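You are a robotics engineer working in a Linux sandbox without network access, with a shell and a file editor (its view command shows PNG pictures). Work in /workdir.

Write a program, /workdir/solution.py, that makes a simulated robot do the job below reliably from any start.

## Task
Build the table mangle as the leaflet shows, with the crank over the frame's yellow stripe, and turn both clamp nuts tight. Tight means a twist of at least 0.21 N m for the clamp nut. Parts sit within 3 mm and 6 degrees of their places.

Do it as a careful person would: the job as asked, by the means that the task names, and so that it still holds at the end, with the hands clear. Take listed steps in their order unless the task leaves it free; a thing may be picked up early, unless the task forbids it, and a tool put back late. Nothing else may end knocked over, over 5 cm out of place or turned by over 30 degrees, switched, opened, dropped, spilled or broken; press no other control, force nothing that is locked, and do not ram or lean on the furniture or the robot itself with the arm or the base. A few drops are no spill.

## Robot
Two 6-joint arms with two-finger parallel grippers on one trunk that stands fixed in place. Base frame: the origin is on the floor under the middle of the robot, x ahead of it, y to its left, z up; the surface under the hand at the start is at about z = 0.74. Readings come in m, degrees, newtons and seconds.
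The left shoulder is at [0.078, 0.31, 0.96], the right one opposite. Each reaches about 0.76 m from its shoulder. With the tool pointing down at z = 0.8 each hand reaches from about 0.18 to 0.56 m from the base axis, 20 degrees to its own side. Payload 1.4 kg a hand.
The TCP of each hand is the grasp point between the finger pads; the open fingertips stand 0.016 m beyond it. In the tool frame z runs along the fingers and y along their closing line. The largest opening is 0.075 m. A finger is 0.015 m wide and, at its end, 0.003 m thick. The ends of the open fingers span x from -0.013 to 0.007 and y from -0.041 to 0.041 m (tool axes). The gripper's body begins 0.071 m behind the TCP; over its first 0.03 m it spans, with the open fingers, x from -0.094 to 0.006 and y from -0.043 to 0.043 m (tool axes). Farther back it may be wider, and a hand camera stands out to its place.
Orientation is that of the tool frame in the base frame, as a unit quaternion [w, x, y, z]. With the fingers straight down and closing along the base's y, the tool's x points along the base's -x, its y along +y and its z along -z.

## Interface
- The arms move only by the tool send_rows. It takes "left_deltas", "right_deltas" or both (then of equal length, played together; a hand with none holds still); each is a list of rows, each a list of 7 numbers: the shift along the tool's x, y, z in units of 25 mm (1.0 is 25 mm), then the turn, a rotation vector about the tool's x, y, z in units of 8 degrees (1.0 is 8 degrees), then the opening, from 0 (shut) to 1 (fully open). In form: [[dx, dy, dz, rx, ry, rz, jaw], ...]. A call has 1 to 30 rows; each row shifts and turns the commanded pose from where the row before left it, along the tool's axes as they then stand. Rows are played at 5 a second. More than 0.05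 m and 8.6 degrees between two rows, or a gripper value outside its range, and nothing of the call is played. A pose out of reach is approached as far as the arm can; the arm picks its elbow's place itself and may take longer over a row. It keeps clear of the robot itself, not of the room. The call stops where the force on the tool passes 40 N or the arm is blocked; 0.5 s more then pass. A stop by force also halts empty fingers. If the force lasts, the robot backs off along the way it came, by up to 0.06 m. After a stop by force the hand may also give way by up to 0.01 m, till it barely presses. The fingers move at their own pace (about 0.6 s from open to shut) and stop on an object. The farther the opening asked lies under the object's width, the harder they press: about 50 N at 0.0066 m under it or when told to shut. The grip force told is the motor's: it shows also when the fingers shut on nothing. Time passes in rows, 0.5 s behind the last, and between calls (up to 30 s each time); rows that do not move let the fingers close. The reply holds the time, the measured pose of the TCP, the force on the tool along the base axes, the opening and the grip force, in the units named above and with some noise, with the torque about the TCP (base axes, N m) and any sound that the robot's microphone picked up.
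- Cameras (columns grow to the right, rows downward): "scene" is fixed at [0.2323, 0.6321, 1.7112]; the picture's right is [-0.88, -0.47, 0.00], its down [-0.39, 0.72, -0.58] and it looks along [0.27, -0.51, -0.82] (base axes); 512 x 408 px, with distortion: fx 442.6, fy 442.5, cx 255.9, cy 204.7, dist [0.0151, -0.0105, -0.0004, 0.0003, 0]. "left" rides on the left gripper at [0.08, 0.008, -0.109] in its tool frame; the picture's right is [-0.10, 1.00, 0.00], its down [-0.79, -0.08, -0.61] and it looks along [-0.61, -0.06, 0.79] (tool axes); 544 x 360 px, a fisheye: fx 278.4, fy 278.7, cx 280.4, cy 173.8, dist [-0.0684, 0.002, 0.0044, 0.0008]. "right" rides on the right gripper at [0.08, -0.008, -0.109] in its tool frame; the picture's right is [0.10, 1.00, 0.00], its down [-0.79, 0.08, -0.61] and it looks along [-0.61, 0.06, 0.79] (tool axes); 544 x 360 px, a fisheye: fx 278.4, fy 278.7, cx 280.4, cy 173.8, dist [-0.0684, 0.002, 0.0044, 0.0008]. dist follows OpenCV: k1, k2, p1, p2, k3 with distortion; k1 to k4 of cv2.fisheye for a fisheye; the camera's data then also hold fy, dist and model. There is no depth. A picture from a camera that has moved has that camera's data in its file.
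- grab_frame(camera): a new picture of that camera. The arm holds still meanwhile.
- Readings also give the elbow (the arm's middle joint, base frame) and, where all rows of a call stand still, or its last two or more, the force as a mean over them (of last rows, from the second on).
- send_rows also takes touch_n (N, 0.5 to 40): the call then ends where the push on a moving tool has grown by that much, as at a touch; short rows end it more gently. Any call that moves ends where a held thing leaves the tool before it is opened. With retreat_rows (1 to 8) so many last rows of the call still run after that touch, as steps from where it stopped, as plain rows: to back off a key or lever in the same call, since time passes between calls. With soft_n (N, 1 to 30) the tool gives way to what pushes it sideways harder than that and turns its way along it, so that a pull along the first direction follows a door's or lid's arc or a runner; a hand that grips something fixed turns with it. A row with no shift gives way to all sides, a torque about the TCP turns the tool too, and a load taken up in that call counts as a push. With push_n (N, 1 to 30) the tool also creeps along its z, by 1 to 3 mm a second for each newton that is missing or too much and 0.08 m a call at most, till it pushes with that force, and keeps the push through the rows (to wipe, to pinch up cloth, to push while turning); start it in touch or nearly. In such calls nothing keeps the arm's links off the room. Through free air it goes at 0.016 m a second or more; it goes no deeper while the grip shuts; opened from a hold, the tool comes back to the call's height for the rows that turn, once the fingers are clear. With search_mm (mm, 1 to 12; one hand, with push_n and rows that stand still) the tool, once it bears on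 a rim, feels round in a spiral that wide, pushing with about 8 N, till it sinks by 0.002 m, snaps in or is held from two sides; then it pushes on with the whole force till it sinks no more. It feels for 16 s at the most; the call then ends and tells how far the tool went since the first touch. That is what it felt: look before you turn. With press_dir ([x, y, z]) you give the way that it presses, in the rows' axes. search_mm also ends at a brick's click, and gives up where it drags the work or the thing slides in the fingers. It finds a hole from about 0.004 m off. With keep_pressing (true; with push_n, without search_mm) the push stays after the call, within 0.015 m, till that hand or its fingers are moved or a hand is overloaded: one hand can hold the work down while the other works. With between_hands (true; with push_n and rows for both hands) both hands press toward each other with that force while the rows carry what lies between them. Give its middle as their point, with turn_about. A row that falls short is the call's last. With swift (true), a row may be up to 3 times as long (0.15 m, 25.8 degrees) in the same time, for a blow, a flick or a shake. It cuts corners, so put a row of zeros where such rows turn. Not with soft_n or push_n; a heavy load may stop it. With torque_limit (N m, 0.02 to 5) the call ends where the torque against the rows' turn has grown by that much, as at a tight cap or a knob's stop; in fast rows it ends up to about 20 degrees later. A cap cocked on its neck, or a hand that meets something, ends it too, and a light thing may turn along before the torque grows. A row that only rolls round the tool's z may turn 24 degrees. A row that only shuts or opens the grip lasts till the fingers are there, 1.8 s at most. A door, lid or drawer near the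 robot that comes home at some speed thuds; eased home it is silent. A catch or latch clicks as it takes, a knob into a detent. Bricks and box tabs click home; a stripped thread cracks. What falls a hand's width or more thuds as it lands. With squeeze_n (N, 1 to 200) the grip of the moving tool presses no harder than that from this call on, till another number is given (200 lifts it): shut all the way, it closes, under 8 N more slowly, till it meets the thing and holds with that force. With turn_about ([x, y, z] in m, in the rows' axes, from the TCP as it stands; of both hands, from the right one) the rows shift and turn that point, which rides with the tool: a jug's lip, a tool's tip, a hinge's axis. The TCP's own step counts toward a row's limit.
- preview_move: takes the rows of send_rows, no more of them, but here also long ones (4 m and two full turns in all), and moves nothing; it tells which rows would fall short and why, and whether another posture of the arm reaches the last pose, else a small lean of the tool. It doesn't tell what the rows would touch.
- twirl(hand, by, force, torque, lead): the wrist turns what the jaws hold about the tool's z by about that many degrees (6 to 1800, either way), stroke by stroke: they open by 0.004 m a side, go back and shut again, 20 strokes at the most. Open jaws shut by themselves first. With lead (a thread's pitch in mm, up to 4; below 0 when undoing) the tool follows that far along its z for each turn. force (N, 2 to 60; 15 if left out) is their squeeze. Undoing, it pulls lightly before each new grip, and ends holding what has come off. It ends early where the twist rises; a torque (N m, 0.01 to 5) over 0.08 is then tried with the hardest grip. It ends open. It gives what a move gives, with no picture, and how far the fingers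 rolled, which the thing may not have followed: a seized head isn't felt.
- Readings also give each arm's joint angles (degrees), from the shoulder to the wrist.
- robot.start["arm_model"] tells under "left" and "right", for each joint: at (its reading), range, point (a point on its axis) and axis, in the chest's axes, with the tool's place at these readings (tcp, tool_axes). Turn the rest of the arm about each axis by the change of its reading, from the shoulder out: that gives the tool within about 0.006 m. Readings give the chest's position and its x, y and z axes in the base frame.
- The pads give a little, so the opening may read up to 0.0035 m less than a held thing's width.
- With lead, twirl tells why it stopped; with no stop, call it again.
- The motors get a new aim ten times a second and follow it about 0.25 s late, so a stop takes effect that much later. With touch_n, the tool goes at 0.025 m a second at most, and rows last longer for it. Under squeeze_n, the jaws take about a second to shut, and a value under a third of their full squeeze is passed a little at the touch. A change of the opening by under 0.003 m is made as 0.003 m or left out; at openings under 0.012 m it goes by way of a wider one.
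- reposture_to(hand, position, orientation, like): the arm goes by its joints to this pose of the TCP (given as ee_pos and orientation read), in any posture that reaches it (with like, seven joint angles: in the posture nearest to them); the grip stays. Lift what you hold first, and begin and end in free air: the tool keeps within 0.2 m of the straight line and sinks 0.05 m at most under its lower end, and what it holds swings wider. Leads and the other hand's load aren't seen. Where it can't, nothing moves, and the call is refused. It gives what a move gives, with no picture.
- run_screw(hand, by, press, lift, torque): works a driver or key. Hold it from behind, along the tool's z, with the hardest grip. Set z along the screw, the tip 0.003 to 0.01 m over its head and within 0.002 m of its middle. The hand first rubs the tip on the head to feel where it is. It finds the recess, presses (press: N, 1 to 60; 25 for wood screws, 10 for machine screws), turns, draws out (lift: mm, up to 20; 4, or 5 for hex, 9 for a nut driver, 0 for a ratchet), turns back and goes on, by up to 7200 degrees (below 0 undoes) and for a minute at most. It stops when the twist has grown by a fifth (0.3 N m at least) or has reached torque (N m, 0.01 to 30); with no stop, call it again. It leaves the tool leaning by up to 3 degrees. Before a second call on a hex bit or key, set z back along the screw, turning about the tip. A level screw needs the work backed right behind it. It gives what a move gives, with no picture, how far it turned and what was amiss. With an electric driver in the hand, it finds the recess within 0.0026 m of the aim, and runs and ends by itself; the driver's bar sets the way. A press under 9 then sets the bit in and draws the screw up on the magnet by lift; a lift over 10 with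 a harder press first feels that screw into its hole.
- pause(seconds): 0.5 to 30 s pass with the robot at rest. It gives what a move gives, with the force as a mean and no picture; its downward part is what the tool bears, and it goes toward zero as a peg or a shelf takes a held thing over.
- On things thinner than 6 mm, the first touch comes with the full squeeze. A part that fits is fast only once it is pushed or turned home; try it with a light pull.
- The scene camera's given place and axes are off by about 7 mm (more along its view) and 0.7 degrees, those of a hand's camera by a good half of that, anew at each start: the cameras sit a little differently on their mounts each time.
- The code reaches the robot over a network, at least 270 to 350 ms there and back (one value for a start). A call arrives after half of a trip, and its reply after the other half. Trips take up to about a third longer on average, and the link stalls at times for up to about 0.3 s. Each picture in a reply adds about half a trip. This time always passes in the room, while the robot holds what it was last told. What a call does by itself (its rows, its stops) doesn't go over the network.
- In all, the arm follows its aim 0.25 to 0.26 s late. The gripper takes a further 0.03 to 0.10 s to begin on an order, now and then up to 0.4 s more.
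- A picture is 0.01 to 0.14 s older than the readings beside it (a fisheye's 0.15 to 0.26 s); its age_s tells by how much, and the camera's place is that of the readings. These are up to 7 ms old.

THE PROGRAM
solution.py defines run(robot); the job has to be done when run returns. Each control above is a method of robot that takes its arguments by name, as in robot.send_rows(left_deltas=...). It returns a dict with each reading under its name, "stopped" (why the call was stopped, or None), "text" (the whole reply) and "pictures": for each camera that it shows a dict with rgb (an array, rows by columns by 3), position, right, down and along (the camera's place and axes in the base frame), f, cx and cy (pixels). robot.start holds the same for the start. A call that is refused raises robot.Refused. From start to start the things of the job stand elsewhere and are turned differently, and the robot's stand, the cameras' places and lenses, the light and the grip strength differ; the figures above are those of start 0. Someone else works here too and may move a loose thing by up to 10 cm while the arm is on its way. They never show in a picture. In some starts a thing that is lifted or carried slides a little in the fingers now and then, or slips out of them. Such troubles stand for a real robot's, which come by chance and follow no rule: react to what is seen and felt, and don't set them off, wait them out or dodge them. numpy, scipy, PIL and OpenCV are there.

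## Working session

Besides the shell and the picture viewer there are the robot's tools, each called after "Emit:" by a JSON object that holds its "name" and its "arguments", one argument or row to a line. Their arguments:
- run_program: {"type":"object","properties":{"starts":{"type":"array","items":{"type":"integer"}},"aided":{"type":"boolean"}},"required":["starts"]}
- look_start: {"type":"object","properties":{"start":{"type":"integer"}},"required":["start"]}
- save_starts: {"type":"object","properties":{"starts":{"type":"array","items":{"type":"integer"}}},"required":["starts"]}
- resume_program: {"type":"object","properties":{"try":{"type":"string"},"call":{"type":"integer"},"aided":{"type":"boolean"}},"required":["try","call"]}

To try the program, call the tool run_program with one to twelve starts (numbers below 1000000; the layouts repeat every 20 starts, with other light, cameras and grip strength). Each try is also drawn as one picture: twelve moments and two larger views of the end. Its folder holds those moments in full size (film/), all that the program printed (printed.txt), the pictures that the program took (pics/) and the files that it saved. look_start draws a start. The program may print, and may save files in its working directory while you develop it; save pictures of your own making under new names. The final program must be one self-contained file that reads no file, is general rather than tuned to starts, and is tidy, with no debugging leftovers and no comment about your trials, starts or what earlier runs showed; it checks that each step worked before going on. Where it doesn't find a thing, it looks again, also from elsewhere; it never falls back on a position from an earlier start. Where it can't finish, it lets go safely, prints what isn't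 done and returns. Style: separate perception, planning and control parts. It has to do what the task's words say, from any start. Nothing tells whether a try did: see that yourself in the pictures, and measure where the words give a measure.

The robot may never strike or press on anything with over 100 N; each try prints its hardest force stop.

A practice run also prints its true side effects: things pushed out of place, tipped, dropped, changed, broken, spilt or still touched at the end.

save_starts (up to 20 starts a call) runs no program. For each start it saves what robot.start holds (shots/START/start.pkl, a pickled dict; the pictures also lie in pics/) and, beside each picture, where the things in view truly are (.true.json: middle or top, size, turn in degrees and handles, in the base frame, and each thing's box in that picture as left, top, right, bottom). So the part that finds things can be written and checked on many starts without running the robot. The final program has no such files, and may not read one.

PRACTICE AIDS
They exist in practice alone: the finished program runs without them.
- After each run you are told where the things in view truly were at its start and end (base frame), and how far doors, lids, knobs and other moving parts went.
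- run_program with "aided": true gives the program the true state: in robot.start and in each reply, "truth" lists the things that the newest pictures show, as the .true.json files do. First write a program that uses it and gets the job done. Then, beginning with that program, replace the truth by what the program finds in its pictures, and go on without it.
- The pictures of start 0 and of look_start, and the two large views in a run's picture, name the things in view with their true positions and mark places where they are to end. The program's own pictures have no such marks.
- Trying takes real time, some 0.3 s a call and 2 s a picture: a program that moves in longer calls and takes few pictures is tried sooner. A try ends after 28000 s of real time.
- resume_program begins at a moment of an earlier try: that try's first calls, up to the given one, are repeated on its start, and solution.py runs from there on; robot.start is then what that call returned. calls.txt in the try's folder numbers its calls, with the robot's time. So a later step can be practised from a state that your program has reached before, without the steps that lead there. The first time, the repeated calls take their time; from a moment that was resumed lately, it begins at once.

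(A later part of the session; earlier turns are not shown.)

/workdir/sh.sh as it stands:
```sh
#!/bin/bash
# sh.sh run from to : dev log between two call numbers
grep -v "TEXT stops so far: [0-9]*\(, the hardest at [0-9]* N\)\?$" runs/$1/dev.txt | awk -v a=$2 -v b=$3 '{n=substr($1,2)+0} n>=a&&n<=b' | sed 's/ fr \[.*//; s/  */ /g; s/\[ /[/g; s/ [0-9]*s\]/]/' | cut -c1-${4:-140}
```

```bash
cd /workdir; cat src/j_job.py
```

```text
# ======================================================================================
# The job
# ======================================================================================

# Where the left camera looks from, and its tool's yaw and tilt; the right one mirrors them.
SURVEY_VIEWS = [((0.22, 0.30, 1.12), -35, -5), ((0.27, 0.12, 1.11), -10, 0), ((0.33, 0.24, 1.11), -85, -10),
                ((0.44, 0.38, 1.07), -70, 10), ((0.26, 0.30, 1.10), 45, -5), ((0.20, 0.38, 1.12), 0, -10)]
AT_REST = np.array([28, 0, 86, 78, 0, 0.0])
PATIENCE = 7
HAUL_FORCE, RUB_FORCE = 13, 3
RUB_RADII = np.array([1.5, 4.5, 6, 7.5, 9, 10.5, 12]) * MM
SEATED, TIGHT = 3.3 * MM, 0.30


def ends_of(kind):
    """The points of a part by which its place is judged."""
    sides = (PAN_EDGE, -PAN_EDGE) if kind is PAN else (0,)
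    return np.array([(end * kind.ends, side, 0) for end in BOTH for side in sides])


class Job:
    def __init__(self, robot):
        belief = Belief()
        self.arms = [Arm(belief, side, robot.start) for side in SIDES]
        self.drive, self.sight = Drive(robot, self.arms), Sight(robot, belief, self.arms)
        self.frame_placed, self.surveys, self.random = False, 0, np.random.default_rng(0)
        self.taken = []

    # ---- what is where ----------------------------------------------------------------

    @property
    def frame(self):
        return self.sight.frame

    def parts(self, *kinds):
        return [thing for thing in self.sight.things if thing.kind.proper in kinds]

    def loose(self):
        """The parts that are still to be fitted, in the leaflet's order."""
        return [part for kind in STEPS for part in self.parts(kind) if part.parent is not self.frame]

    def room(self, *without):
        bodies = [thing.body for thing in self.sight.things if thing not in without and not thing.lost]
        return Room(self.sight.ground, bodies + [(UNSEEN, np.eye(4))] * self.frame.lost, self.taken)

    def seat_room(self, kind, F):
        """The frame at F with the parts that go in before this kind."""
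        before = STEPS[:STEPS.index(kind)]
        return Room(self.sight.ground, [(FRAME.shape, F)] + [(k.shape, F @ seat) for k in before for seat in k.seats])

    def share_out_seats(self, F):
        for kind in STEPS:
            parts = sorted(self.parts(kind), key=lambda part: part.pose()[1, 3])
            for part, seat in zip(parts, sorted(kind.seats, key=lambda seat: (F @ seat)[1, 3] - 0.5 * (F @ seat)[0, 3])):
                part.seat = seat

    # ---- moving about -----------------------------------------------------------------

    def other(self, arm):
        return self.arms[1 - self.arms.index(arm)]

    def nearer_arm(self, T):
        return self.arms[int(T[1, 3] < 0)]

    def room_for(self, arm, *without):
        other = self.other(arm)
        bodies = hand_bodies(other.side, other.hand.pose(), other.opening) + link_bodies(other, other.joints.q)
        return self.room(arm.held, *without).plus(bodies)

    def path_to(self, arm, H):
        load = arm.held and (arm.held.kind.shape, arm.held.T)
        goal = arm.joints_for(H)
        return joint_room(goal) > 0.5 and plan_path(arm, self.room_for(arm), goal, max(arm.opening, arm.jaw), load)

    def travel(self, arm, H, settle=False):
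        """Goes to a pose round whatever is in the way."""
        path = self.path_to(arm, H) or self.withdraw(self.other(arm)) and self.path_to(arm, H)
        if not path:
            raise Setback(f"no way for the {arm.side} arm")
        self.drive.follow(arm, path, settle)

    def withdraw(self, arm):
        """Takes an idle arm out of the way. Returns whether it has moved."""
        rest = arm.tool_at(AT_REST * [SIDES[arm.side], 1, 1, 1, 1, 1])
        path = gap(arm.hand.pose(), rest)[0] > 0.08 and not arm.held and self.path_to(arm, rest)
        if path:
            self.drive.follow(arm, path)
        return bool(path)

    def rise(self, arm, height):
        self.drive.move(arm, arm.line(shift(z=height) @ arm.hand.pose(), 0.012))

    def turn_to(self, arm, thing, skip=0, T=None):
        """Takes a camera to where it has a good view of a thing. Returns whether it got there."""
        T = thing.pose() if T is None else T
        for H in vantages(arm, thing.kind.shape, T, self.room_for(arm, thing))[skip:skip + 4]:
            path = self.path_to(arm, H)
            if path:
                self.drive.follow(arm, path)
                return True
        return False

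    def overview(self):
        """Pictures of the whole table by both hands, from other places each time."""
        pictures = []
        for arm in self.arms:
            self.withdraw(self.other(arm))
            arm.jaw, mirror = 0.05, SIDES[arm.side]
            for (x, y, z), yaw, tilt in SURVEY_VIEWS:
                R = tool_axes(mirror * yaw + self.random.uniform(-12, 12) * bool(self.surveys), tilt)
                path = self.path_to(arm, pose(R, (x, mirror * y, z) - R @ arm.mount[:3, 3]))
                if path:
                    self.drive.follow(arm, path)
                    pictures.append(self.sight.look(arm, fingers=True))
        self.surveys += 1
        return pictures

    def close_ups(self, thing, T):
        """Pictures of a thing, should it be at T, from two places by the nearer hand."""
        arm = self.nearer_arm(T)
        self.withdraw(self.other(arm))
        return [self.sight.look(arm) for skip in (0, 6) if self.turn_to(arm, thing, skip, T)]

    def survey(self):
        """Looks for whatever is missing, and takes a closer look at what is in doubt."""
        pictures = self.overview()
        for part in self.sight.missing():
            if part.fell_from is not None:
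                pictures += self.close_ups(part, shift(z=TABLE + 0.03 - part.fell_from[2, 3]) @ part.fell_from)
        doubts = self.sight.take_stock(pictures)
        for thing, poses in doubts.items():
            pictures += [picture for T in poses for picture in self.close_ups(thing, T)]
        if doubts:
            for thing in doubts:
                thing.lost = True
            self.sight.take_stock(pictures)

    # ---- taking and leaving parts -----------------------------------------------------

    def look_around(self, arm, thing, wider):
        """Looks for a thing from other places than the present one. Returns whether it is there."""
        return any(self.turn_to(arm, thing, skip) and self.sight.spot(self.sight.look(arm), thing, wider)
                   for skip in (0, 5))

    def check_frame(self):
        """Makes sure of where the frame stands, from where there is a good view of it."""
        arm = self.nearer_arm(self.frame.T)
        self.withdraw(self.other(arm))
        for skip, doubt in ((0, 0), (3, 12)):
            self.frame.loosen(lying(FRAME, self.frame.T, doubt, doubt / 3))
            if self.turn_to(arm, self.frame, skip):
                self.sight.frame_misses = 1
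                self.sight.look(arm)
            if not self.sight.frame_misses:
                return
        self.frame.lost = True
        self.frame_placed = any(thing.parent is self.frame for thing in self.sight.things)
        raise Setback("the frame isn't where it was")

    def mind_frame(self, misses=2):
        if self.sight.frame_misses >= misses:
            raise Setback("the frame seems to have moved")

    def take(self, part, transfer):
        kind, before, arm, planned = part.kind, part.pose(), transfer.rig, transfer.take
        hold = inv(upright(kind, before)) @ planned
        part.tried.append((arm, transfer.hold))
        self.withdraw(self.other(arm))
        arm.jaw, arm.hold = kind.width + PLAY_TO_TAKE, transfer.hold
        self.travel(arm, shift(z=HOVER) @ planned, settle=True)
        if not self.sight.spot(self.sight.look(arm), part, lying(kind, before, 6, 6)):
            part.lost = not self.look_around(arm, part, lying(kind, before, 8, 8))
            if part.lost:
                raise Setback(f"a {kind.name} isn't where it was")
            self.travel(arm, shift(z=HOVER) @ planned, settle=True)
        H = upright(kind, part.pose()) @ hold
        if np.any(np.greater(gap(H, planned), (0.008, 10))):
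            raise Setback(f"a {kind.name} has moved")
        self.drive.move(arm, arm.line(H, 0.006, shift(z=HOVER) @ H), settle=True)
        self.drive.align(arm, H, np.zeros((1, 3)), 1.3 * MM)
        if gap(arm.hand.pose(), H)[0] > 4 * MM:
            raise Setback(f"the fingers didn't get round a {kind.name}")
        self.drive.set_jaws({arm: 0.0}, squeeze_n=kind.squeeze)
        if arm.opening < kind.width / 2:
            part.lost = True
            part.not_at.append((kind, part.pose()))
        if abs(arm.opening - kind.width + MM) > 4 * MM:
            raise Setback(f"the fingers didn't close on a {kind.name}")
        part.hand_over(arm.hand, np.zeros((6, 6)))
        part.T[1, 3], part.fell_from = 0, None
        part.loosen(self.grip_doubt(part, 0.6, 1.5))
        arm.held = part
        self.rise(arm, HOVER)
        self.check_held(arm)

    @staticmethod
    def grip_doubt(part, millimetres, degrees):
        return in_own_axes(part.kind, part.T[:3, :3].T, spread(millimetres, degrees))

    def check_held(self, arm, watcher=None, strict=True):
        """Sees how the part sits in the fingers."""
        part = arm.held
        part.loosen(self.grip_doubt(part, 0.25, 0.3))
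        if not arm.holds():
            raise Setback(f"a {part.kind.name} slipped out")
        for eye in (arm, watcher) if watcher else (arm,):
            score = self.sight.spot(self.sight.look(eye), part, self.grip_doubt(part, 4, 7))
            if score == 0 and strict and eye is arm:
                raise Setback(f"a {part.kind.name} has shifted in the fingers")

    def let_go(self, arm, parent, rise):
        part = arm.held
        self.drive.relax(arm)
        arm.held = None
        self.drive.set_jaws({arm: part.kind.width + PLAY_TO_LEAVE})
        T = part.pose()
        part.put(parent, inv(parent.pose()) @ T if parent else T,
                 in_own_axes(part.kind, np.eye(3), spread(1.5, np.array([2, 1, 1]) if part.kind.ends > 0.05 else 2.5)))
        self.rise(arm, rise)

    def set_down(self, arm, transfer):
        """Leaves the part on the table."""
        part, spot = arm.held, transfer.site.T
        self.travel(arm, shift(z=HOVER) @ transfer.leave)
        self.check_held(arm, strict=False)
        T = seated(part.kind, transfer.leave @ part.T, spot)
        T[2, 3] += TABLE - apply(T, part.kind.shape.corners)[:, 2].min()
        self.lower(arm, T @ inv(part.T))
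        if part.pose()[2, 3] - T[2, 3] > 6 * MM and len(self.taken) < 6:
            self.taken.append((part.kind.shape, T))
            self.rise(arm, HOVER)
            raise Setback(f"something lies where a {part.kind.name} was to be set down")
        self.let_go(arm, None, HOVER)
        part.kind, T = settled(part.kind, part.pose())
        part.put(None, T, lying(part.kind, T, 2, 3))
        if not self.sight.spot(self.sight.look(arm), part, lying(part.kind, T, 6, 8)):
            part.lost, part.fell_from = True, T

    def put_aside(self, arm):
        """Leaves what the hand holds on the nearest free spot."""
        part = arm.held
        transfer = way_down(arm, part.kind, arm.hold, self.room(part), part.pose()[:3, 3])
        if not transfer:
            raise Setback(f"no place for a {part.kind.name}")
        self.withdraw(self.other(arm))
        self.set_down(arm, transfer)

    def lower(self, arm, H):
        """Goes straight down to H, and a little further so that the part bears lightly."""
        height = arm.hand.pose()[2, 3] - H[2, 3]
        qs = arm.line(shift(z=-3 * MM) @ H, 0.004, shift(z=height) @ H)
        bearing = np.clip(np.arange(len(qs))[::-1] / 3, 0, 1)
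        orders = [arm.order_for(q, bearing=share) for q, share in zip(qs, bearing)]
        self.drive.bear(arm, dithered(orders) + fading(orders[-1], 8, 2.0))

    def rest_on(self, arm, top):
        """Sets the part down lightly on what it meets at about the tool's pose `top`."""
        touch, press = arm.order_for(arm.aim(shift(z=-1.5 * MM) @ top)), arm.order_for(arm.aim(top), -RUB_FORCE * UP)
        self.drive.bear(arm, [*np.linspace(arm.order, touch, 4)[1:], *dithered(np.linspace(touch, press, 5)[1:]),
                              *fading(press, 3, 2.0)])

    def rub(self, arm, top, radii, settle=False):
        """Rubs the part round on what it rests on. Friction keeps it well inside the ordered radii."""
        middle, push, spiral = (top @ arm.held.T)[:3, 3], -RUB_FORCE * UP, []
        for radius, angle in zip(np.linspace(*radii, 12), np.arange(12) * 30 + radii[0] / MM * 240):
            sway = pose(rz(radius / 0.0065 * math.sin(math.radians(1.6 * angle))), radius * rz(angle)[0] + middle)
            spiral.append(arm.order_for(arm.aim(sway @ shift(*-middle) @ top), push))
        self.drive.bear(arm, dithered(spiral) + (fading(arm.order_for(arm.aim(top), push), 6, 2.0) if settle else []))

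    def slide_down(self, arm, H):
        """Lowers a part that has entered its seat to H, in stages. Returns False where it catches."""
        def height():
            return arm.hand.pose()[2, 3] - H[2, 3]

        for stage in np.linspace(height(), 3 * MM, int((height() + 0.02) / 0.03) + 1)[1:]:
            qs = arm.line(shift(z=stage) @ H, 0.003, shift(z=height()) @ H)
            self.drive.bear(arm, dithered([arm.order_for(q) for q in qs]) + fading(arm.order_for(qs[-1]), 6, 2.0))
            if height() > stage + 6 * MM:
                self.rub(arm, shift(z=stage) @ H, (4 * MM, 3 * MM), settle=True)
            if height() > stage + 6 * MM:
                return False
        self.rest_on(arm, H)
        self.rub(arm, H, (4 * MM, 3 * MM), settle=True)
        return True

    def offset_from_seat(self, part):
        """How far each end of the part is from its place: sideways and upward."""
        T = inv(self.frame.pose()) @ part.pose()
        miss = apply(T, ends_of(part.kind)) - apply(seated(part.kind, T, part.seat), ends_of(part.kind))
        return np.linalg.norm(miss[:, :2], axis=1).max(), miss[:, 2].max()

    def bring_over(self, arm, transfer, watcher):
        """Lines the part up just above where it goes in. Returns the tool's pose with it seated."""
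        part, kind = arm.held, arm.held.kind
        for tolerance in (1.2 * MM, 2.5 * MM, 2.5 * MM):
            self.check_held(arm, watcher)
            self.mind_frame()
            H = seated(kind, transfer.leave @ part.T, self.frame.pose() @ part.seat) @ inv(part.T)
            over = shift(z=kind.entry - part.seat[2, 3] + 3.5 * MM) @ H
            if not self.drive.align(arm, over, apply(part.T, ends_of(kind)), tolerance):
                break
        return H

    def feel_in(self, arm, H):
        """Rubs the part on the rim of its seat and follows it down. Returns whether it went in."""
        part = arm.held
        ends, rim = apply(part.T, ends_of(part.kind)), shift(z=part.kind.entry - part.seat[2, 3]) @ H
< truncated lines 308-348 >
...LL_OPENING})
        pan.put(self.frame, pan.seat, lying(PAN, pan.seat, 1.5, 1))
        self.rise(arm, 0.04)

    def insert(self, arm, transfer):
        """Lowers the part into its seat. If a long one catches, the other hand comes to watch."""
        part, kind = arm.held, arm.held.kind
        above, watcher = shift(z=transfer.site.rise) @ transfer.leave, None
        self.travel(arm, above, settle=True)
        for attempt in range(4):
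            if attempt and not kind.small and self.turn_to(self.other(arm), part, skip=attempt - 1):
                watcher = self.other(arm)
            if self.feel_in(arm, self.bring_over(arm, transfer, watcher)):
                self.check_held(arm, watcher)
                sideways, height = self.offset_from_seat(part)
                if sideways < 3.5 * MM and height < kind.drop:
                    return self.let_go(arm, self.frame, transfer.site.rise + 0.015)
            self.frame.loosen(lying(FRAME, self.frame.T, 0.5, 0.2))
            self.drive.move(arm, dithered(arm.line(above, 0.004)), settle=True)
        raise Setback(f"a {kind.name} doesn't go in")

    def confirm(self, arm, part):
        """Sees that a part which was let go sits in its seat. Otherwise it counts as loose again."""
        wider = in_own_axes(part.kind, np.eye(3), spread(4, 4))
        against = 0
        for skip in (None, 0, 5):
            if skip is None or self.turn_to(arm, part, skip):
                picture = self.sight.look(arm)
                with part.belief.on_trial():
                    score, offset = self.sight.spot(picture, part, wider) or 0, max(self.offset_from_seat(part))
                if offset < SEATED and score > 0.9 * against:
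                    return self.sight.spot(picture, part, wider)
                against = max(against, score * (offset > SEATED + 0.5 * MM))
        part.lost, part.fell_from = not self.sight.spot(picture, part, wider), part.pose()
        part.hand_over(None, wider / 16)
        raise Setback(f"a {part.kind.name} doesn't sit in its place")

    # ---- the nuts ---------------------------------------------------------------------

    def round_nut(self, arm, nut, tilt, yaws, push=0.0):
        """Orders that take the tool through these yaws on a nut, which keeps to its stud."""
        centre = apply(self.frame.pose(), [*nut.seat[:2, 3], max(nut.T[2, 3], NUT_HOME) + 4.5 * MM])
        return [arm.order_for(arm.aim(hold_at(centre, tilt, yaw)), -push * UP) for yaw in yaws]

    def grip_nut(self, arm, nut, tilt, yaws, squeeze):
        """Swings the open fingers through the yaws and shuts them on the nut."""
        orders = self.round_nut(arm, nut, tilt, yaws)
        self.drive.bear(arm, orders + fading(orders[-1], 4, 2.0))
        self.drive.set_jaws({arm: 0.0}, squeeze_n=squeeze)
        if abs(arm.opening - NUT.width) > 3 * MM:
            raise Setback("the fingers didn't close on a clamp nut")

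    def leave_nut(self, arm):
        self.drive.relax(arm)
        self.drive.set_jaws({arm: NUT.width + PLAY_TO_TAKE})

    def wrench(self, arm, nut, tilt, yaws, idle):
        """Turns the gripped nut on by small steps. Returns the last yaw and whether it is tight."""
        yaw, twists = yaws[0], [0.0, 0.0]
        while yaw > yaws[-1] and min(twists[-2:]) < TIGHT:
            step = 15 if max(twists[-2:]) < 0.08 else np.clip((TIGHT - twists[-1]) / 0.03, 2, 8)
            yaw = max(yaw - step, yaws[-1])
            self.drive.bear(arm, self.round_nut(arm, nut, tilt, [yaw] * 2, push=1))
            twists.append(self.drive.twist(arm) - idle)
        return yaw, min(twists[-2:]) >= TIGHT

    def tighten(self, nut):
        """Runs a nut down its stud with a light grip, and pulls it tight with a hard one."""
        centre = apply(self.frame.pose(), [*nut.seat[:2, 3], NUT_HOME + 4.5 * MM])
        arm, tilt, yaws = max(((arm, tilt, stroke(arm, centre, tilt, self.room(nut)))
                               for tilt in (20, 30, 12) for arm in self.arms), key=lambda way: min(len(way[2]), 22))
        if len(yaws) < 8:
            raise Setback("no room to turn a clamp nut")
        self.withdraw(self.other(arm))
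        arm.jaw = NUT.width + PLAY_TO_TAKE
        self.travel(arm, hold_at(centre + 0.03 * UP, tilt, yaws[0]), settle=True)
        self.see_nut(arm, nut)
        self.drive.move(arm, arm.line(hold_at(centre + (nut.T[2, 3] - NUT_HOME) * UP, tilt, yaws[0]), 0.006))
        yaw, idle, tight = yaws[0], [0.04], False
        for count in range(1, 12 * 48 // len(yaws)):
            running, nut.stiff = nut.T[2, 3] > NUT_HOME + 1.3 * MM and not nut.stiff, True
            self.grip_nut(arm, nut, tilt, [back for back in yaws[::-1] if back >= yaw], 18 if running else 200)
            if running:
                self.drive.bear(arm, self.round_nut(arm, nut, tilt, yaws[:1] + yaws + yaws[-1:], push=2.5))
                yaw, idle = yaws[-1], idle + [self.drive.twist(arm)]
                nut.stiff = idle[-1] > 0.15
            else:
                yaw, tight = self.wrench(arm, nut, tilt, yaws, np.clip(np.median(idle), 0.02, 0.1))
                nut.stiff = False
            self.leave_nut(arm)
            nut.T = shift(z=-NUT_PITCH * (yaws[0] - yaw) / 360) @ nut.T
            if tight:
                break
            if count % 5 == 0:
                self.see_nut(arm, nut)
        self.rise(arm, 0.03)
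        self.see_nut(arm, nut)
        if not tight or nut.T[2, 3] > NUT_HOME + 3 * MM:
            raise Setback("a clamp nut doesn't run down and get tight")
        nut.tight = True

    def see_nut(self, arm, nut):
        nut.loosen(in_own_axes(NUT, np.eye(3), spread(np.array([0.3, 0.3, 1.0]), 0.3)))
        self.sight.spot(self.sight.look(arm), nut)

    # ---- the frame --------------------------------------------------------------------

    def pull(self, pull):
        """Slides the frame by its wings."""
        arms = list(pull.grips)
        for arm in self.arms:
            self.withdraw(arm)
        for arm, G in pull.grips.items():
            arm.jaw = WING_PLAY
            self.travel(arm, shift(z=HOVER) @ self.frame.pose() @ G, settle=True)
            self.sight.look(arm)
            self.mind_frame(misses=1 if gap(self.frame.pose(), pull.poses[0])[0] < 0.015 else 0)
            self.drive.move(arm, arm.line(self.frame.pose() @ G, 0.005), settle=True)
        self.drive.set_jaws({arm: 0.0 for arm in arms}, squeeze_n=200)
        if all(abs(arm.opening - 0.0135) < 4 * MM for arm in arms):
            self.haul(pull)
        self.drive.set_jaws({arm: WING_PLAY for arm in arms})
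        for arm in arms:
            self.rise(arm, HOVER)
        for arm in arms:
            self.sight.look(arm)
        self.check_frame()

    def haul(self, pull):
        """Pulls back and upward, so that the force passes near the soft joints of the wrists."""
        grips = {arm: inv(self.frame.pose()) @ arm.hand.pose() for arm in pull.grips}
        poses = [T for a, b in zip(pull.poses, pull.poses[1:]) for T in (blend(a, b, 0.5), b)]
        orders = {}
        for arm, G in grips.items():
            ahead = unit(np.gradient([(F @ G)[:3, 3] for F in poses], axis=0))
            qs = [arm.order_for(arm.aim(F @ G), HAUL_FORCE * (way + 0.7 * UP)) for F, way in zip(poses, ahead)]
            orders[arm] = list(np.linspace(arm.order, qs[0], 8)[1:]) + qs + [qs[-1]] * 3
        self.drive.play(orders)
        self.drive.relax(*grips)
        guesses = [arm.hand.pose() @ inv(G) for arm, G in grips.items()]
        T = blend(guesses[0], guesses[-1], 0.5)
        T = pose(rz(heading(T)), (*T[:2, 3], self.frame.T[2, 3]))
        self.frame.put(None, T, lying(FRAME, T, 6, 3))

    def carry(self, part, transfer):
        self.take(part, transfer)
        self.set_down(transfer.rig, transfer)
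        part.tried.pop()
        if part.lost:
            raise Setback(f"a {part.kind.name} isn't where it was set down")

    def clear_the_way(self, pulls, parts):
        """Puts small parts where the frame won't pass and from where they can go straight in.

        Returns a part that is in the way and can't be moved, if there is one."""
        F = pulls[-1].poses[-1] if pulls else self.frame.pose()
        swept = [(FRAME.shape, T) for pull in pulls for T in pull.poses] + [(CRANK_ROOM, F)]
        spare = Ground.distances(~Ground.footprint(swept))
        self.share_out_seats(F)
        for part in sorted(parts, key=lambda part: part.pose()[0, 3]):
            kind, built = part.kind, self.seat_room(part.kind, F)
            later = self.room(part).plus(built.obstacles + [(CRANK_ROOM, F)])
            seat = seat_site(kind, F, part.seat, built)
            straight = direct(self.arms, Site(kind, part.pose(), later), seat)
            in_the_way = Ground.lookup(spare, part.pose()[:2, 3]) < kind.shape.radius + 0.01
            if in_the_way or not straight or straight.cost > 8:
                source = Site(kind, part.pose(), self.room(part), tried=part.tried)
                route = plan_route(self.arms, source, [seat], later, swept)
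                if in_the_way and not route:
                    return part
                for transfer in route[:-1] if route else ():
                    self.carry(part, transfer)
        return None

    def place_frame(self):
        movable = self.parts(BLOCK, SPRING, NUT)
        for _ in range(8):
            pulls = plan_pulls(self.arms, self.frame.pose(), self.room(self.frame, *movable))
            stuck = self.clear_the_way(pulls, movable)
            if stuck:
                movable.remove(stuck)
            elif pulls:
                self.pull(pulls[0])
            else:
                return

    # ---- the steps --------------------------------------------------------------------

    def sources(self, part):
        """Sites for taking a part, with less and less room for the hand."""
        ways = [((), (3, 1.5)), ((), (0, 1.5)), (self.parts(*SUPPORTS), (-3, 0))]
        for without, needs in ways[2:] if separation(*part.body, *self.frame.body, 0.01) < 4 * MM else ways:
            yield Site(part.kind, part.pose(), self.room(part, *without), needs=np.array(needs) * MM, tried=part.tried)

    def route(self, part, targets):
        for source in self.sources(part):
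            route = plan_route(self.arms, source, targets)
            if route:
                return route
        part.lost = True
        raise Setback(f"no way to bring a {part.kind.name}")

    def set_upright(self, part):
        """Takes a fallen part with the tool leaning one way, and leaves it with the tool leaning the other."""
        lie, room, arms = part.kind, self.room(part), [self.nearer_arm(part.pose())]
        sites = (Site(lie, tipped_up(lie, T), room, play=PLAY_TO_LEAVE, needs=(1.5 * MM, 1.5 * MM))
                 for T in ranked(free_spots(lie, room), arms, self.arms, part.pose()[:3, 3])[:400])
        targets = list(itertools.islice((site for site in sites if site.rigs(self.arms)), 12))
        self.carry(part, self.route(part, targets)[0])

    def fit_part(self, part):
        kind = part.kind
        if max(self.offset_from_seat(part)) < SEATED:
            part.hand_over(self.frame, np.zeros((6, 6)))
            return self.confirm(self.nearer_arm(part.pose()), part)
        for _ in range(4):
            F = self.frame.pose()
            seat = seat_site(kind, F, part.seat, self.seat_room(kind, F), part.tried)
            route = self.route(part, [seat])
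            if len(route) == 1:
                arm = route[0].rig
                self.take(part, route[0])
                (self.lay_in if kind is PAN else self.insert)(arm, route[0])
                return self.confirm(arm, part)
            self.carry(part, route[0])
        raise Setback(f"no way to bring a {kind.name}")

    def empty_hands(self):
        for arm in self.arms:
            if arm.held and not arm.holds():
                part, arm.held = arm.held, None
                part.lost, part.fell_from = True, part.pose()
                part.put(None, part.fell_from, spread(50, 30))
            if arm.held:
                self.put_aside(arm)
            elif arm.jaw == 0:
                self.drive.relax(arm)
                self.drive.set_jaws({arm: arm.opening + PLAY_TO_TAKE})

    def next_step(self):
        """Does what comes next on the leaflet. Returns False once nothing is left."""
        self.empty_hands()
        if self.sight.missing():
            self.survey()
            if self.sight.missing():
                raise Setback("not found: " + ", ".join(thing.kind.name for thing in self.sight.missing()))
        if self.sight.frame_misses:
            self.check_frame()
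        for part in self.loose():
            for _ in range(5):
                if part.kind is not part.kind.proper:
                    self.set_upright(part)
            if part.kind is not part.kind.proper:
                raise Setback(f"a {part.kind.name} can't be set upright")
        if not self.frame_placed:
            self.place_frame()
            self.frame_placed = True
        loose, slack = self.loose(), [nut for nut in self.parts(NUT) if not nut.tight]
        if loose:
            self.fit_part(loose[0])
        elif slack:
            self.tighten(slack[0])
        return bool(loose or slack)

    def build(self):
        """Returns what went wrong if the job has to be given up, else None."""
        in_a_row = 0
        while True:
            try:
                if not self.next_step():
                    return None
                in_a_row = 0
            except Setback as setback:
                in_a_row += 1
                if in_a_row == PATIENCE:
                    return setback

    def stand_clear(self):
        """Leaves what the hands hold, if need be on what is right below, and takes them away."""
        with contextlib.suppress(Setback):
            self.empty_hands()
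        for arm in self.arms:
            with contextlib.suppress(Setback):
                if arm.held:
                    H = arm.hand.pose()
                    height = apply(arm.held.pose(), arm.held.kind.shape.corners)[:, 2].min() - TABLE
                    self.drive.play({arm: [arm.order_for(q) for q in arm.line(shift(z=-height) @ H, 0.005)]}, touch_n=8)
                    self.let_go(arm, None, HOVER)
        for arm in self.arms:
            with contextlib.suppress(Setback):
                self.withdraw(arm)

    def left_undone(self):
        return ([f"a {part.kind.name} isn't fitted" for part in self.loose()] +
                ["a clamp nut isn't tight" for nut in self.parts(NUT) if not nut.tight])


def run(robot):
    job = Job(robot)
    trouble = job.build()
    job.stand_clear()
    if trouble:
        print(f"Given up, since {trouble}. Not done: {'; '.join(job.left_undone())}.")
    else:
        print("The mangle is built and both clamp nuts are tight.")
```

```bash
cd /workdir; sed -n 305,350p src/j_job.py; ls runs/040_start52/ck*; ./sh.sh 040_start52 55 80 200
```

```text
        """Rubs the part on the rim of its seat and follows it down. Returns whether it went in."""
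        part = arm.held
        ends, rim = apply(part.T, ends_of(part.kind)), shift(z=part.kind.entry - part.seat[2, 3]) @ H
        self.rest_on(arm, rim)
        for radii in (*zip(RUB_RADII, RUB_RADII[1:]), (RUB_RADII[-1], 3 * MM), None):
            miss = apply(arm.hand.pose(), ends) - apply(rim, ends)
            if np.linalg.norm(miss[:, :2], axis=1).max() > 9 * MM:
                break
            if miss[:, 2].max() < -2.5 * MM and miss[:, 2].mean() < -3.5 * MM:
                return self.slide_down(arm, shift(*miss.mean(0) * [0.6, 0.6, 0]) @ H)
            if radii:
                self.rub(arm, rim, radii)
        return False

    def lean_on(self, arm, H, force):
        """Pushes sideways from H, bearing down a little. Returns where the held part comes to rest."""
        order = arm.order_for(arm.aim(H), force - RUB_FORCE * UP)
        self.drive.bear(arm, dithered(np.linspace(arm.order, order, 7)[1:]) + fading(order, 6, 2.0))
        return arm.held.pose()[:3, 3]

    def lay_in(self, arm, transfer):
        """Sets the pan's near edge into the recess, centres it there by feel and lets it tip in."""
        pan, F = arm.held, self.frame.pose()
        along, inward = F[:3, 0], F[:3, 1] * np.sign(F[0, 1])
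        self.travel(arm, shift(z=transfer.site.rise) @ transfer.leave, settle=True)
        self.check_held(arm)
        self.mind_frame()
        H = shift(*7 * MM * inward) @ seated(PAN, transfer.leave @ pan.T, transfer.site.T) @ inv(pan.T)
        self.drive.align(arm, shift(z=9 * MM) @ H, apply(pan.T, ends_of(PAN)), 2.5 * MM)
        self.rest_on(arm, H)
        if arm.hand.pose()[2, 3] - H[2, 3] > 7.5 * MM:
            raise Setback("the drip pan rests on something")
        stops = [self.lean_on(arm, shift(*way * 6 * MM * along) @ H, way * 5 * along) @ along for way in (1, -1, 1)]
        middle = np.mean(stops[1:]) - (H @ pan.T)[:3, 3] @ along
        if not 2 * MM < stops[2] - stops[1] < 13 * MM:
            raise Setback("the drip pan doesn't go in")
        H = shift(*middle * along) @ H
        self.drive.move(arm, arm.line(shift(z=2.5 * MM) @ H, 0.003), settle=True)
        H = shift(*-7 * MM * inward) @ H
        if not any((self.lean_on(arm, H, -force * inward) - (H @ pan.T)[:3, 3]) @ inward < 0.5 * MM for force in (4, 6, 8)):
            raise Setback("the drip pan doesn't come up to its rim")
        self.drive.relax(arm)
        arm.held = None
        self.drive.set_jaws({arm: FULL_OPENING})
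        pan.put(self.frame, pan.seat, lying(PAN, pan.seat, 1.5, 1))
        self.rise(arm, 0.04)
runs/040_start52/ck26.pkl
runs/040_start52/ck39.pkl
runs/040_start52/ck54.pkl
runs/040_start52/ck70.pkl
[58] spot r frame True sc 0.62 n 663 su 3.5 mo [0.3 3.7 0.1 0.2 0.1 -0.5] err [0.1 -0.1 -0. ]
[58] spot r clamp nut True sc 0.44 n 139 su 0.9 / sc 0.44 n 139 su 0.4 err [0.2 -0.1 0.6]
[60] align 1 calls, miss [-0.8 0.5 -0. ]
[61] jaws right 29.1 F 26.9
[63] spot r clamp nut True sc 0.40 n 123 su 0.6 / sc 0.47 n 122 su 0.6 mo [-1.7 -1.2 1.2 -1.5 0.3 0. ] err [0.2 -0.7 0.9]
[63] set_down right right (15, 0, 0) cost 0.6
[65] spot r clamp nut True sc 0.49 n 123 su 0.4 / sc 0.58 n 126 su 0.6 mo [-1.6 -0.9 1.4 0.1 1.1 0. ] err [2.7 0.5 -0.3]
[66] lower [1. -0.4 -0.7]
[66] let_go right
[68] jaws right 34.0 F 0.0
[70] spot r clamp nut True sc 0.52 n 144 su 0.9 / sc 0.52 n 144 su 0.5 err [3.1 1.1 0.6]
[70] ===== carry bearing block right (15, 0, 0) cost 0.4
[70] take bearing block right (15, 0, 0) cost 0.4
[72] spot r frame True sc 0.52 n 778 su 2.4 / sc 0.52 n 774 su 0.9 err [0.2 -0.2 -0. ]
[72] spot r bearing block True sc 0.66 n 102 su 0.8 err [0. 0.2 0.6]
[74] jaws right 24.9 F 27.0
[76] spot r frame True sc 0.52 n 736 su 1.4 / sc 0.52 n 737 su 0.5 err [0.1 -0.3 -0.1]
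[76] spot r bearing block True sc 0.51 n 97 su 1.0 / sc 0.48 n 100 su 0.8 err [0.9 1.4 0.5]
[76] set_down right right (15, 0, 0) cost 0.4
[77] STOPPED stopped in row 22 (right hand): the held thing left the tool; the commanded pose is now the measured one
[77] TEXT stopped in row 22 (right hand): the held thing left the tool; the commanded pose is now the measured one
[77] SETBACK the right arm was stopped: stopped in row 22 (right hand): the held thing left the tool; the commanded pose is now the measured one
[79] jaws right 16.0 F 0.1
[79] survey
```

```bash
cd /workdir; cat src/z_dev.py
```

```text
# ====== DEV HOOKS ======
import pickle, time, traceback, os, sys
np.set_printoptions(precision=1, suppress=True, linewidth=200)
KINDS = {k.name: k for k in (*STEPS, FRAME, ROLLER_REST, RACK)}; KINDS['mangle frame'] = FRAME; KINDS['mangle top bar'] = BAR
G = globals()

def from_truth(t):
    k = KINDS.get(t['name']); c = np.array(t['centre'], float); R = rz(t['yaw'])
    if k is None: return None, None
    if k in (RACK, ROLLER_REST): return k, pose(R @ rz(90), [*c[:2], .74])
    if k is CRANK_ROLLER: R = R @ rx(-t['tilt']); return k, pose(R, c - R @ [.0325, 0, -.0196])
    if k is PRESSURE_ROLLER: return k, pose(R, c)
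    if k is BLOCK: R = R @ rz(90)
    return k, pose(R, c - [0, 0, (k.shape.high[2]) / 2])

class Tap:
    def __init__(s, robot):
        s.robot, s.start, s.Refused, s.n = robot, robot.start, robot.Refused, 0
        s.out = open('log.pkl', 'wb') if CFG.get('log', 1) else None
        s.truth = robot.start.get('truth'); s.time = robot.start.get('time', 0); s.dump(('start', {}, robot.start))
    def dump(s, x):
        if s.out: pickle.dump(x, s.out); s.out.flush()
    def __getattr__(s, name):
        def call(**kw):
            rep = getattr(s.robot, name)(**kw); s.n += 1
            s.dump((name, kw, rep if name == 'grab_frame' else {k: v for k, v in rep.items() if k != 'pictures'}))
            s.time = rep.get('time', s.time)
            if rep.get('truth'): s.truth = rep['truth']
            if rep.get('stopped'): say('STOPPED' if 'torque_limit' not in kw else 'stopped', rep['stopped'])
            if name != 'grab_frame':
                extra = [l for l in rep['text'].split('\n') if not l.startswith(('left_', 'right_', 'time', 'chest', 'truth')) and 'joints allow' not in l and l.strip()]
                if extra: say('TEXT', ' | '.join(extra)[:300])
            return rep
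        return call

TAP = None
DEVLOG = open('dev.txt', 'w')
def say(*a):
    print(f'[{TAP.n} {TAP.time:.0f}s]', *a, flush=True, file=DEVLOG)
    if a[0] in ('SETBACK', 'STOPPED', 'end, cpu', 'NOTE'): print(f'[{TAP.n} {TAP.time:.0f}s]', *[str(x)[:90] for x in a], flush=True)

Thing.stiff = False; Job.taken = []; Room.taken = []; Thing.fell_from = None; Thing.not_at = []
class Saver(pickle.Pickler):
    def persistent_id(s, o):
        if isinstance(o, Tap): return 'TAP'
        if isinstance(o, Kind): return 'K' + o.name + ('' if o is o.proper else '#%d' % o.proper.lies.index(o))
        if isinstance(o, type) and G.get(o.__name__) is o and o.__module__ == Job.__module__: return 'C' + o.__name__
class Loader(pickle.Unpickler):
    def persistent_load(s, k): return TAP if k == 'TAP' else KINDS[k[1:].split('#')[0]].lies[int((k + '#0').split('#')[1])] if k[0] == 'K' else G[k[1:]]

def checkpoint(job, why):
    job.drive.reply = {k: v for k, v in job.drive.reply.items() if k != 'pictures'}
    if CFG.get('log', 1):
        with open(f'ck{TAP.n}.pkl', 'wb') as f: Saver(f).dump(job)
    say('=====', why)

def hook(cls, name):
    def deco(fn):
        orig = getattr(cls, name)
        setattr(cls, name, lambda *a, **k: fn(orig, *a, **k))
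    return deco

def nm(x): return x.kind.name if isinstance(x, Thing) else x.side if isinstance(x, Rig) else x.name if isinstance(x, Kind) else f'{x.rig.side} {holds(x.site.kind).__len__() and x.site.kind.styles[x.hold // (1 if x.site.kind.reversible else 2)]} cost {x.cost:.1f}' if isinstance(x, Transfer) else ''
def mm(x): return np.asarray(x) * ([1e3] * 3 + [57.3] * 3)[:len(x)]

def overlay(pic, shape, T, others, path):
    p = pic.project(apply(T, shape.corners)); lo = np.clip(p.min(0) - 25, 0, pic.size - 40).astype(int); hi = np.clip(p.max(0) + 25, lo + 40, pic.size).astype(int)
    s = float(np.clip(640 / (hi - lo).max(), 1, 5))
    im = (255 * (pic.rgb[lo[1]:hi[1], lo[0]:hi[0]] / 255) ** .8).astype('u1'); im = cv2.resize(im, None, fx=s, fy=s, interpolation=cv2.INTER_CUBIC)
    o = Outline(pic, shape, T, others, every=3)
    for q, c in zip(o.pixels - lo, o.crease): cv2.circle(im, tuple(np.round(((q + .5) * s - .5) * 16).astype(int).tolist()), 13, (0, 255, 255) if c else (255, 0, 255), -1, cv2.LINE_AA, 4)
    cv2.imwrite(path, im[..., ::-1], [cv2.IMWRITE_JPEG_QUALITY, 92])

LASTFIT = []
@hook(Fit, '__init__')
def _(orig, self, *a, **k):
    orig(self, *a, **k); LASTFIT.append(self)

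QUIET = [False]
@hook(Sight, 'spot')
def _(orig, self, picture, thing, *a, **k):
    LASTFIT.clear(); ok = orig(self, picture, thing, *a, **k)
    if QUIET[0] or (thing is self.frame and (LASTFIT[0].count < 50 or ok and len(LASTFIT) == 1 and LASTFIT[0].surprise < 3 and not CFG.get('verbose'))): return ok
    txt = ' / '.join(f'sc {f.score:.2f} n {f.count:.0f} su {f.surprise:.1f}' + (f' mo {mm(f.motion)}' if f.surprise > 3 or f is not LASTFIT[0] and f.score > LASTFIT[0].score + .05 else '') for f in LASTFIT)
    err = ''
    if TAP.truth and thing.kind is not CRANK_ROLLER:
        c = apply(thing.pose(), thing.kind.shape.middle); d = [c - t['centre'] for t in TAP.truth if KINDS.get(t['name']) is thing.kind.proper]
        e = [apply(self.frame.pose(), [0, 0, .096]) - t['centre'] for t in TAP.truth if KINDS.get(t['name']) is FRAME]
        if thing is self.frame: d = e
        if d: err = f'err {mm(min(d, key=np.linalg.norm))}' + (f' fr {mm(e[0])}' if e else '')
    say('  spot', picture.rig.side[0], thing.kind.name, bool(ok), txt, err)
    if CFG.get('log', 1): overlay(picture, thing.kind.shape, thing.seen_from(picture.rig.camera)[0], self.others(picture, thing), f'o{TAP.n:03d}_{thing.kind.name.split()[-1]}.jpg')
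    return ok

def traced(name, ck=False):
    @hook(Job, name)
    def _(orig, self, *a, **k):
        what = ' '.join([name, *filter(None, map(nm, a))])
        checkpoint(self, what) if ck else say(what)
        return orig(self, *a, **k)
for name in ('place_frame', 'fit_part', 'pull', 'carry', 'tighten', 'set_upright'):
    if hasattr(Job, name): traced(name, True)
for name in ('survey', 'close_ups', 'check_frame', 'put_aside', 'take', 'set_down', 'insert', 'lay_in', 'look_around', 'let_go', 'haul', 'turn_to'): traced(name)

@hook(Job, 'offset_from_seat')
def _(orig, self, part):
    r = orig(self, part); T = inv(self.frame.pose()) @ part.pose()
    say('  offset', mm(r), 'ends', *mm(apply(T, ends_of(part.kind)) - apply(seated(part.kind, T, part.seat), ends_of(part.kind)))[:2] if 0 else (apply(T, ends_of(part.kind)) - apply(seated(part.kind, T, part.seat), ends_of(part.kind))) * 1e3)
    return r

RUBS=[]
@hook(Job, 'rub')
def _(orig, self, arm, top, radii, settle=False):
    orig(self, arm, top, radii, settle); p = apply(arm.held.T, ends_of(arm.held.kind))
    m = (apply(arm.hand.pose(), p) - apply(top, p)) * 1e3
    say('  home' if settle else '  rub', *(m[:1] if arm.held.kind.small else m))

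@hook(Job, 'rest_on')
def _(orig, self, arm, top):
    orig(self, arm, top); p = apply(arm.held.T, ends_of(arm.held.kind)); m = (apply(arm.hand.pose(), p) - apply(top, p)) * 1e3
    say('  rest', *(m[:1] if arm.held.kind.small else m))

def true_in_frame(kind):
    f = [t for t in TAP.truth or [] if KINDS.get(t['name']) is FRAME]
    return f and [(mm(apply(inv(from_truth(f[0])[1]), t['centre'])), round(wrap(t['yaw'] - f[0]['yaw'], 180)), t['tilt']) for t in TAP.truth if KINDS.get(t['name']) is kind and np.linalg.norm(np.subtract(t['centre'], f[0]['centre'])) < .17]

@hook(Job, 'lower')
def _(orig, self, arm, H):
    orig(self, arm, H); say('  lower', mm(arm.hand.pose()[:3, 3] - H[:3, 3]))

@hook(Job, 'lean_on')
def _(orig, self, arm, H, force):
    r = orig(self, arm, H, force); say('  lean', mm(apply(inv(self.frame.pose()), apply(arm.held.pose(), [0, 0, .01]))), true_in_frame(PAN)); return r

@hook(Job, 'fit_part')
def _(orig, self, part):
    orig(self, part); say('DONE', part.kind.name, *(true_in_frame(part.kind) or []))

@hook(Job, 'slide_down')
def _(orig, self, arm, H):
    r = orig(self, arm, H); p = apply(arm.held.T, ends_of(arm.held.kind))
    if not r: say('  slide_down', r, *(apply(arm.hand.pose(), p) - apply(H, p)) * 1e3)
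    return r

@hook(Drive, 'twist')
def _(orig, self, arm):
    r = orig(self, arm); say('  twist', r, 'yaw %.1f' % heading(arm.hand.pose() @ pose(DOWN)), 'gap %.1f' % (arm.opening * 1e3)); return r

@hook(Job, 'see_nut')
def _(orig, self, arm, nut):
    orig(self, arm, nut); say('  nut', nut.T[:3, 3] * 1e3, [(t['centre'][2], t['yaw']) for t in TAP.truth or [] if t['name'] == 'clamp nut'])

@hook(Drive, 'set_jaws')
def _(orig, self, openings, **k):
    orig(self, openings, **k)
    if abs(next(iter(openings.values())) - NUT.width - PLAY_TO_TAKE) > 1e-6: say('  jaws', *[f'{a.side} {a.opening * 1e3:.1f} F {self.reply[a.side + "_grip_force"]}' for a in openings])

@hook(Drive, 'align')
def _(orig, self, arm, H, points, *a, **k):
    n = TAP.n; r = orig(self, arm, H, points, *a, **k)
    if TAP.n > n: say('  align', TAP.n - n, 'calls, miss', *(apply(arm.hand.pose(), points) - apply(H, points)) * 1e3)
    return r

@hook(Setback, '__init__')
def _(orig, self, *a): orig(self, *a); say('SETBACK', *a)

def truth_list():
    seen = {}
    for t in TRUTHS: seen[t['name'], tuple(np.round(t['centre'], 2))] = t
    L = []
    for t in seen.values():
        k, T = from_truth(t)
        if k and not any(k is k2 and gap(T, T2)[0] < .015 for k2, T2, _ in L): L.append((k, T, t))
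    return L

def stock_error(th, L):
    c = [(T, t) for k, T, t in L if k is th.kind.proper]
    if th.lost or not c: return 'LOST' if th.lost else '?'
    T, t = min(c, key=lambda c: gap(c[0], th.pose())[0]); P = th.pose()
    d = apply(P, th.kind.shape.middle) - t['centre'] if th.kind is not CRANK_ROLLER else P[:3, 3] - T[:3, 3]
    a = 0 if th.kind.spin == 2 else wrap(heading(P) - heading(T), 180 if th.kind.reversible else 360)
    return f'{np.linalg.norm(d[:2]) * 1e3:.0f},{d[2] * 1e3:.0f}' + (f',{a:.0f}°' if abs(a) > 2.5 else '') + (f' roll {gap(T, P)[1]:.0f}' if th.kind is CRANK_ROLLER and gap(T, P)[1] > 8 else '') + (' BAD' if np.linalg.norm(d) > .007 or abs(a) > 8 else '')

TRIALS = []; LIES = []
@hook(Sight, 'candidates')
def _(orig, self, thing, *a):
    r = orig(self, thing, *a); TRIALS[:] = [(t.rating, t.T) for t in r]; LIES[:] = [t.kind.proper.lies.index(t.kind) for t in r]; return r

@hook(Sight, 'find')
def _(orig, self, thing, views):
    TRIALS.clear(); ret = orig(self, thing, views)
    rivals = [r for r, T in TRIALS if thing.lost or gap(T, thing.T)[0] > .01 or not thing.kind.reversible and gap(T, thing.T)[1] > 60]
    thing.note = f'{0 if thing.lost else TRIALS[0][0]:.2f}/' + ','.join(f'{r:.2f}' for r in sorted(rivals)[::-1][:len(thing.kind.seats) or 1])
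    if CFG.get('list') == thing.kind.name: print([(round(r, 2), *np.round(T[:3, 3] * 1e3).tolist(), round(heading(T)), l) for (r, T), l in zip(TRIALS, LIES)][:12])
    thing.note += '?' * len(ret) + (' lie%d' % thing.kind.proper.lies.index(thing.kind) if thing.kind is not thing.kind.proper else ''); return ret

@hook(Sight, 'take_stock')
def _(orig, self, pictures):
    QUIET[0] = True; lost = [t for t in self.things if t.lost]; ret = orig(self, pictures); QUIET[0] = False
    L = truth_list()
    self.report = [f'{t.kind.name.split()[0][:5]} {getattr(t, "note", "")} {stock_error(t, L)}' for t in lost]
    say('stock', ' | '.join(self.report))
    if any('BAD' in r or 'LOST' in r for r in self.report): say('NOTE', *[r for r in self.report if 'BAD' in r or 'LOST' in r])
    return ret

@hook(Job, 'overview')
def _(orig, self):
    TRUTHS.clear(); return orig(self)

Sight.parts_of = lambda s, k: [t for t in s.things if t.kind is k]
TRUTHS = []
@hook(Sight, 'look')
def _(orig, self, *a, **k):
    p = orig(self, *a, **k)
    if k.get('fingers'): TRUTHS.extend(TAP.truth or [])
    return p

FINAL_RUN = run
def run(robot):
    global TAP
    TAP = Tap(robot); TRUTHS.extend(TAP.truth or [])
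    try:
        if CFG.get('ck'):
            job = Loader(open(CFG['ck'], 'rb')).load(); TAP.n = int(CFG['ck'].split('ck')[-1][:-4]); job.drive.reply = robot.start
        else:
            job = Job(TAP)
        exec(CFG['do'], G, dict(job=job, robot=TAP))
        job.stand_clear()
        say('NOTE', 'fitted', sum(t.parent is job.frame for t in job.sight.things), 'tight', sum(t.tight for t in job.sight.things))
    except Exception:
        print("\n".join(f"{f.name}:{f.lineno} {f.line[:90]}" for f in traceback.extract_tb(sys.exc_info()[2])[2:] if f.name not in ("_", "<lambda>"))[-700:], repr(sys.exc_info()[1])[:300])
    say('end, cpu', round(time.process_time()))

def quiet(job):
    try: return job.next_step()
    except Setback: return True
```

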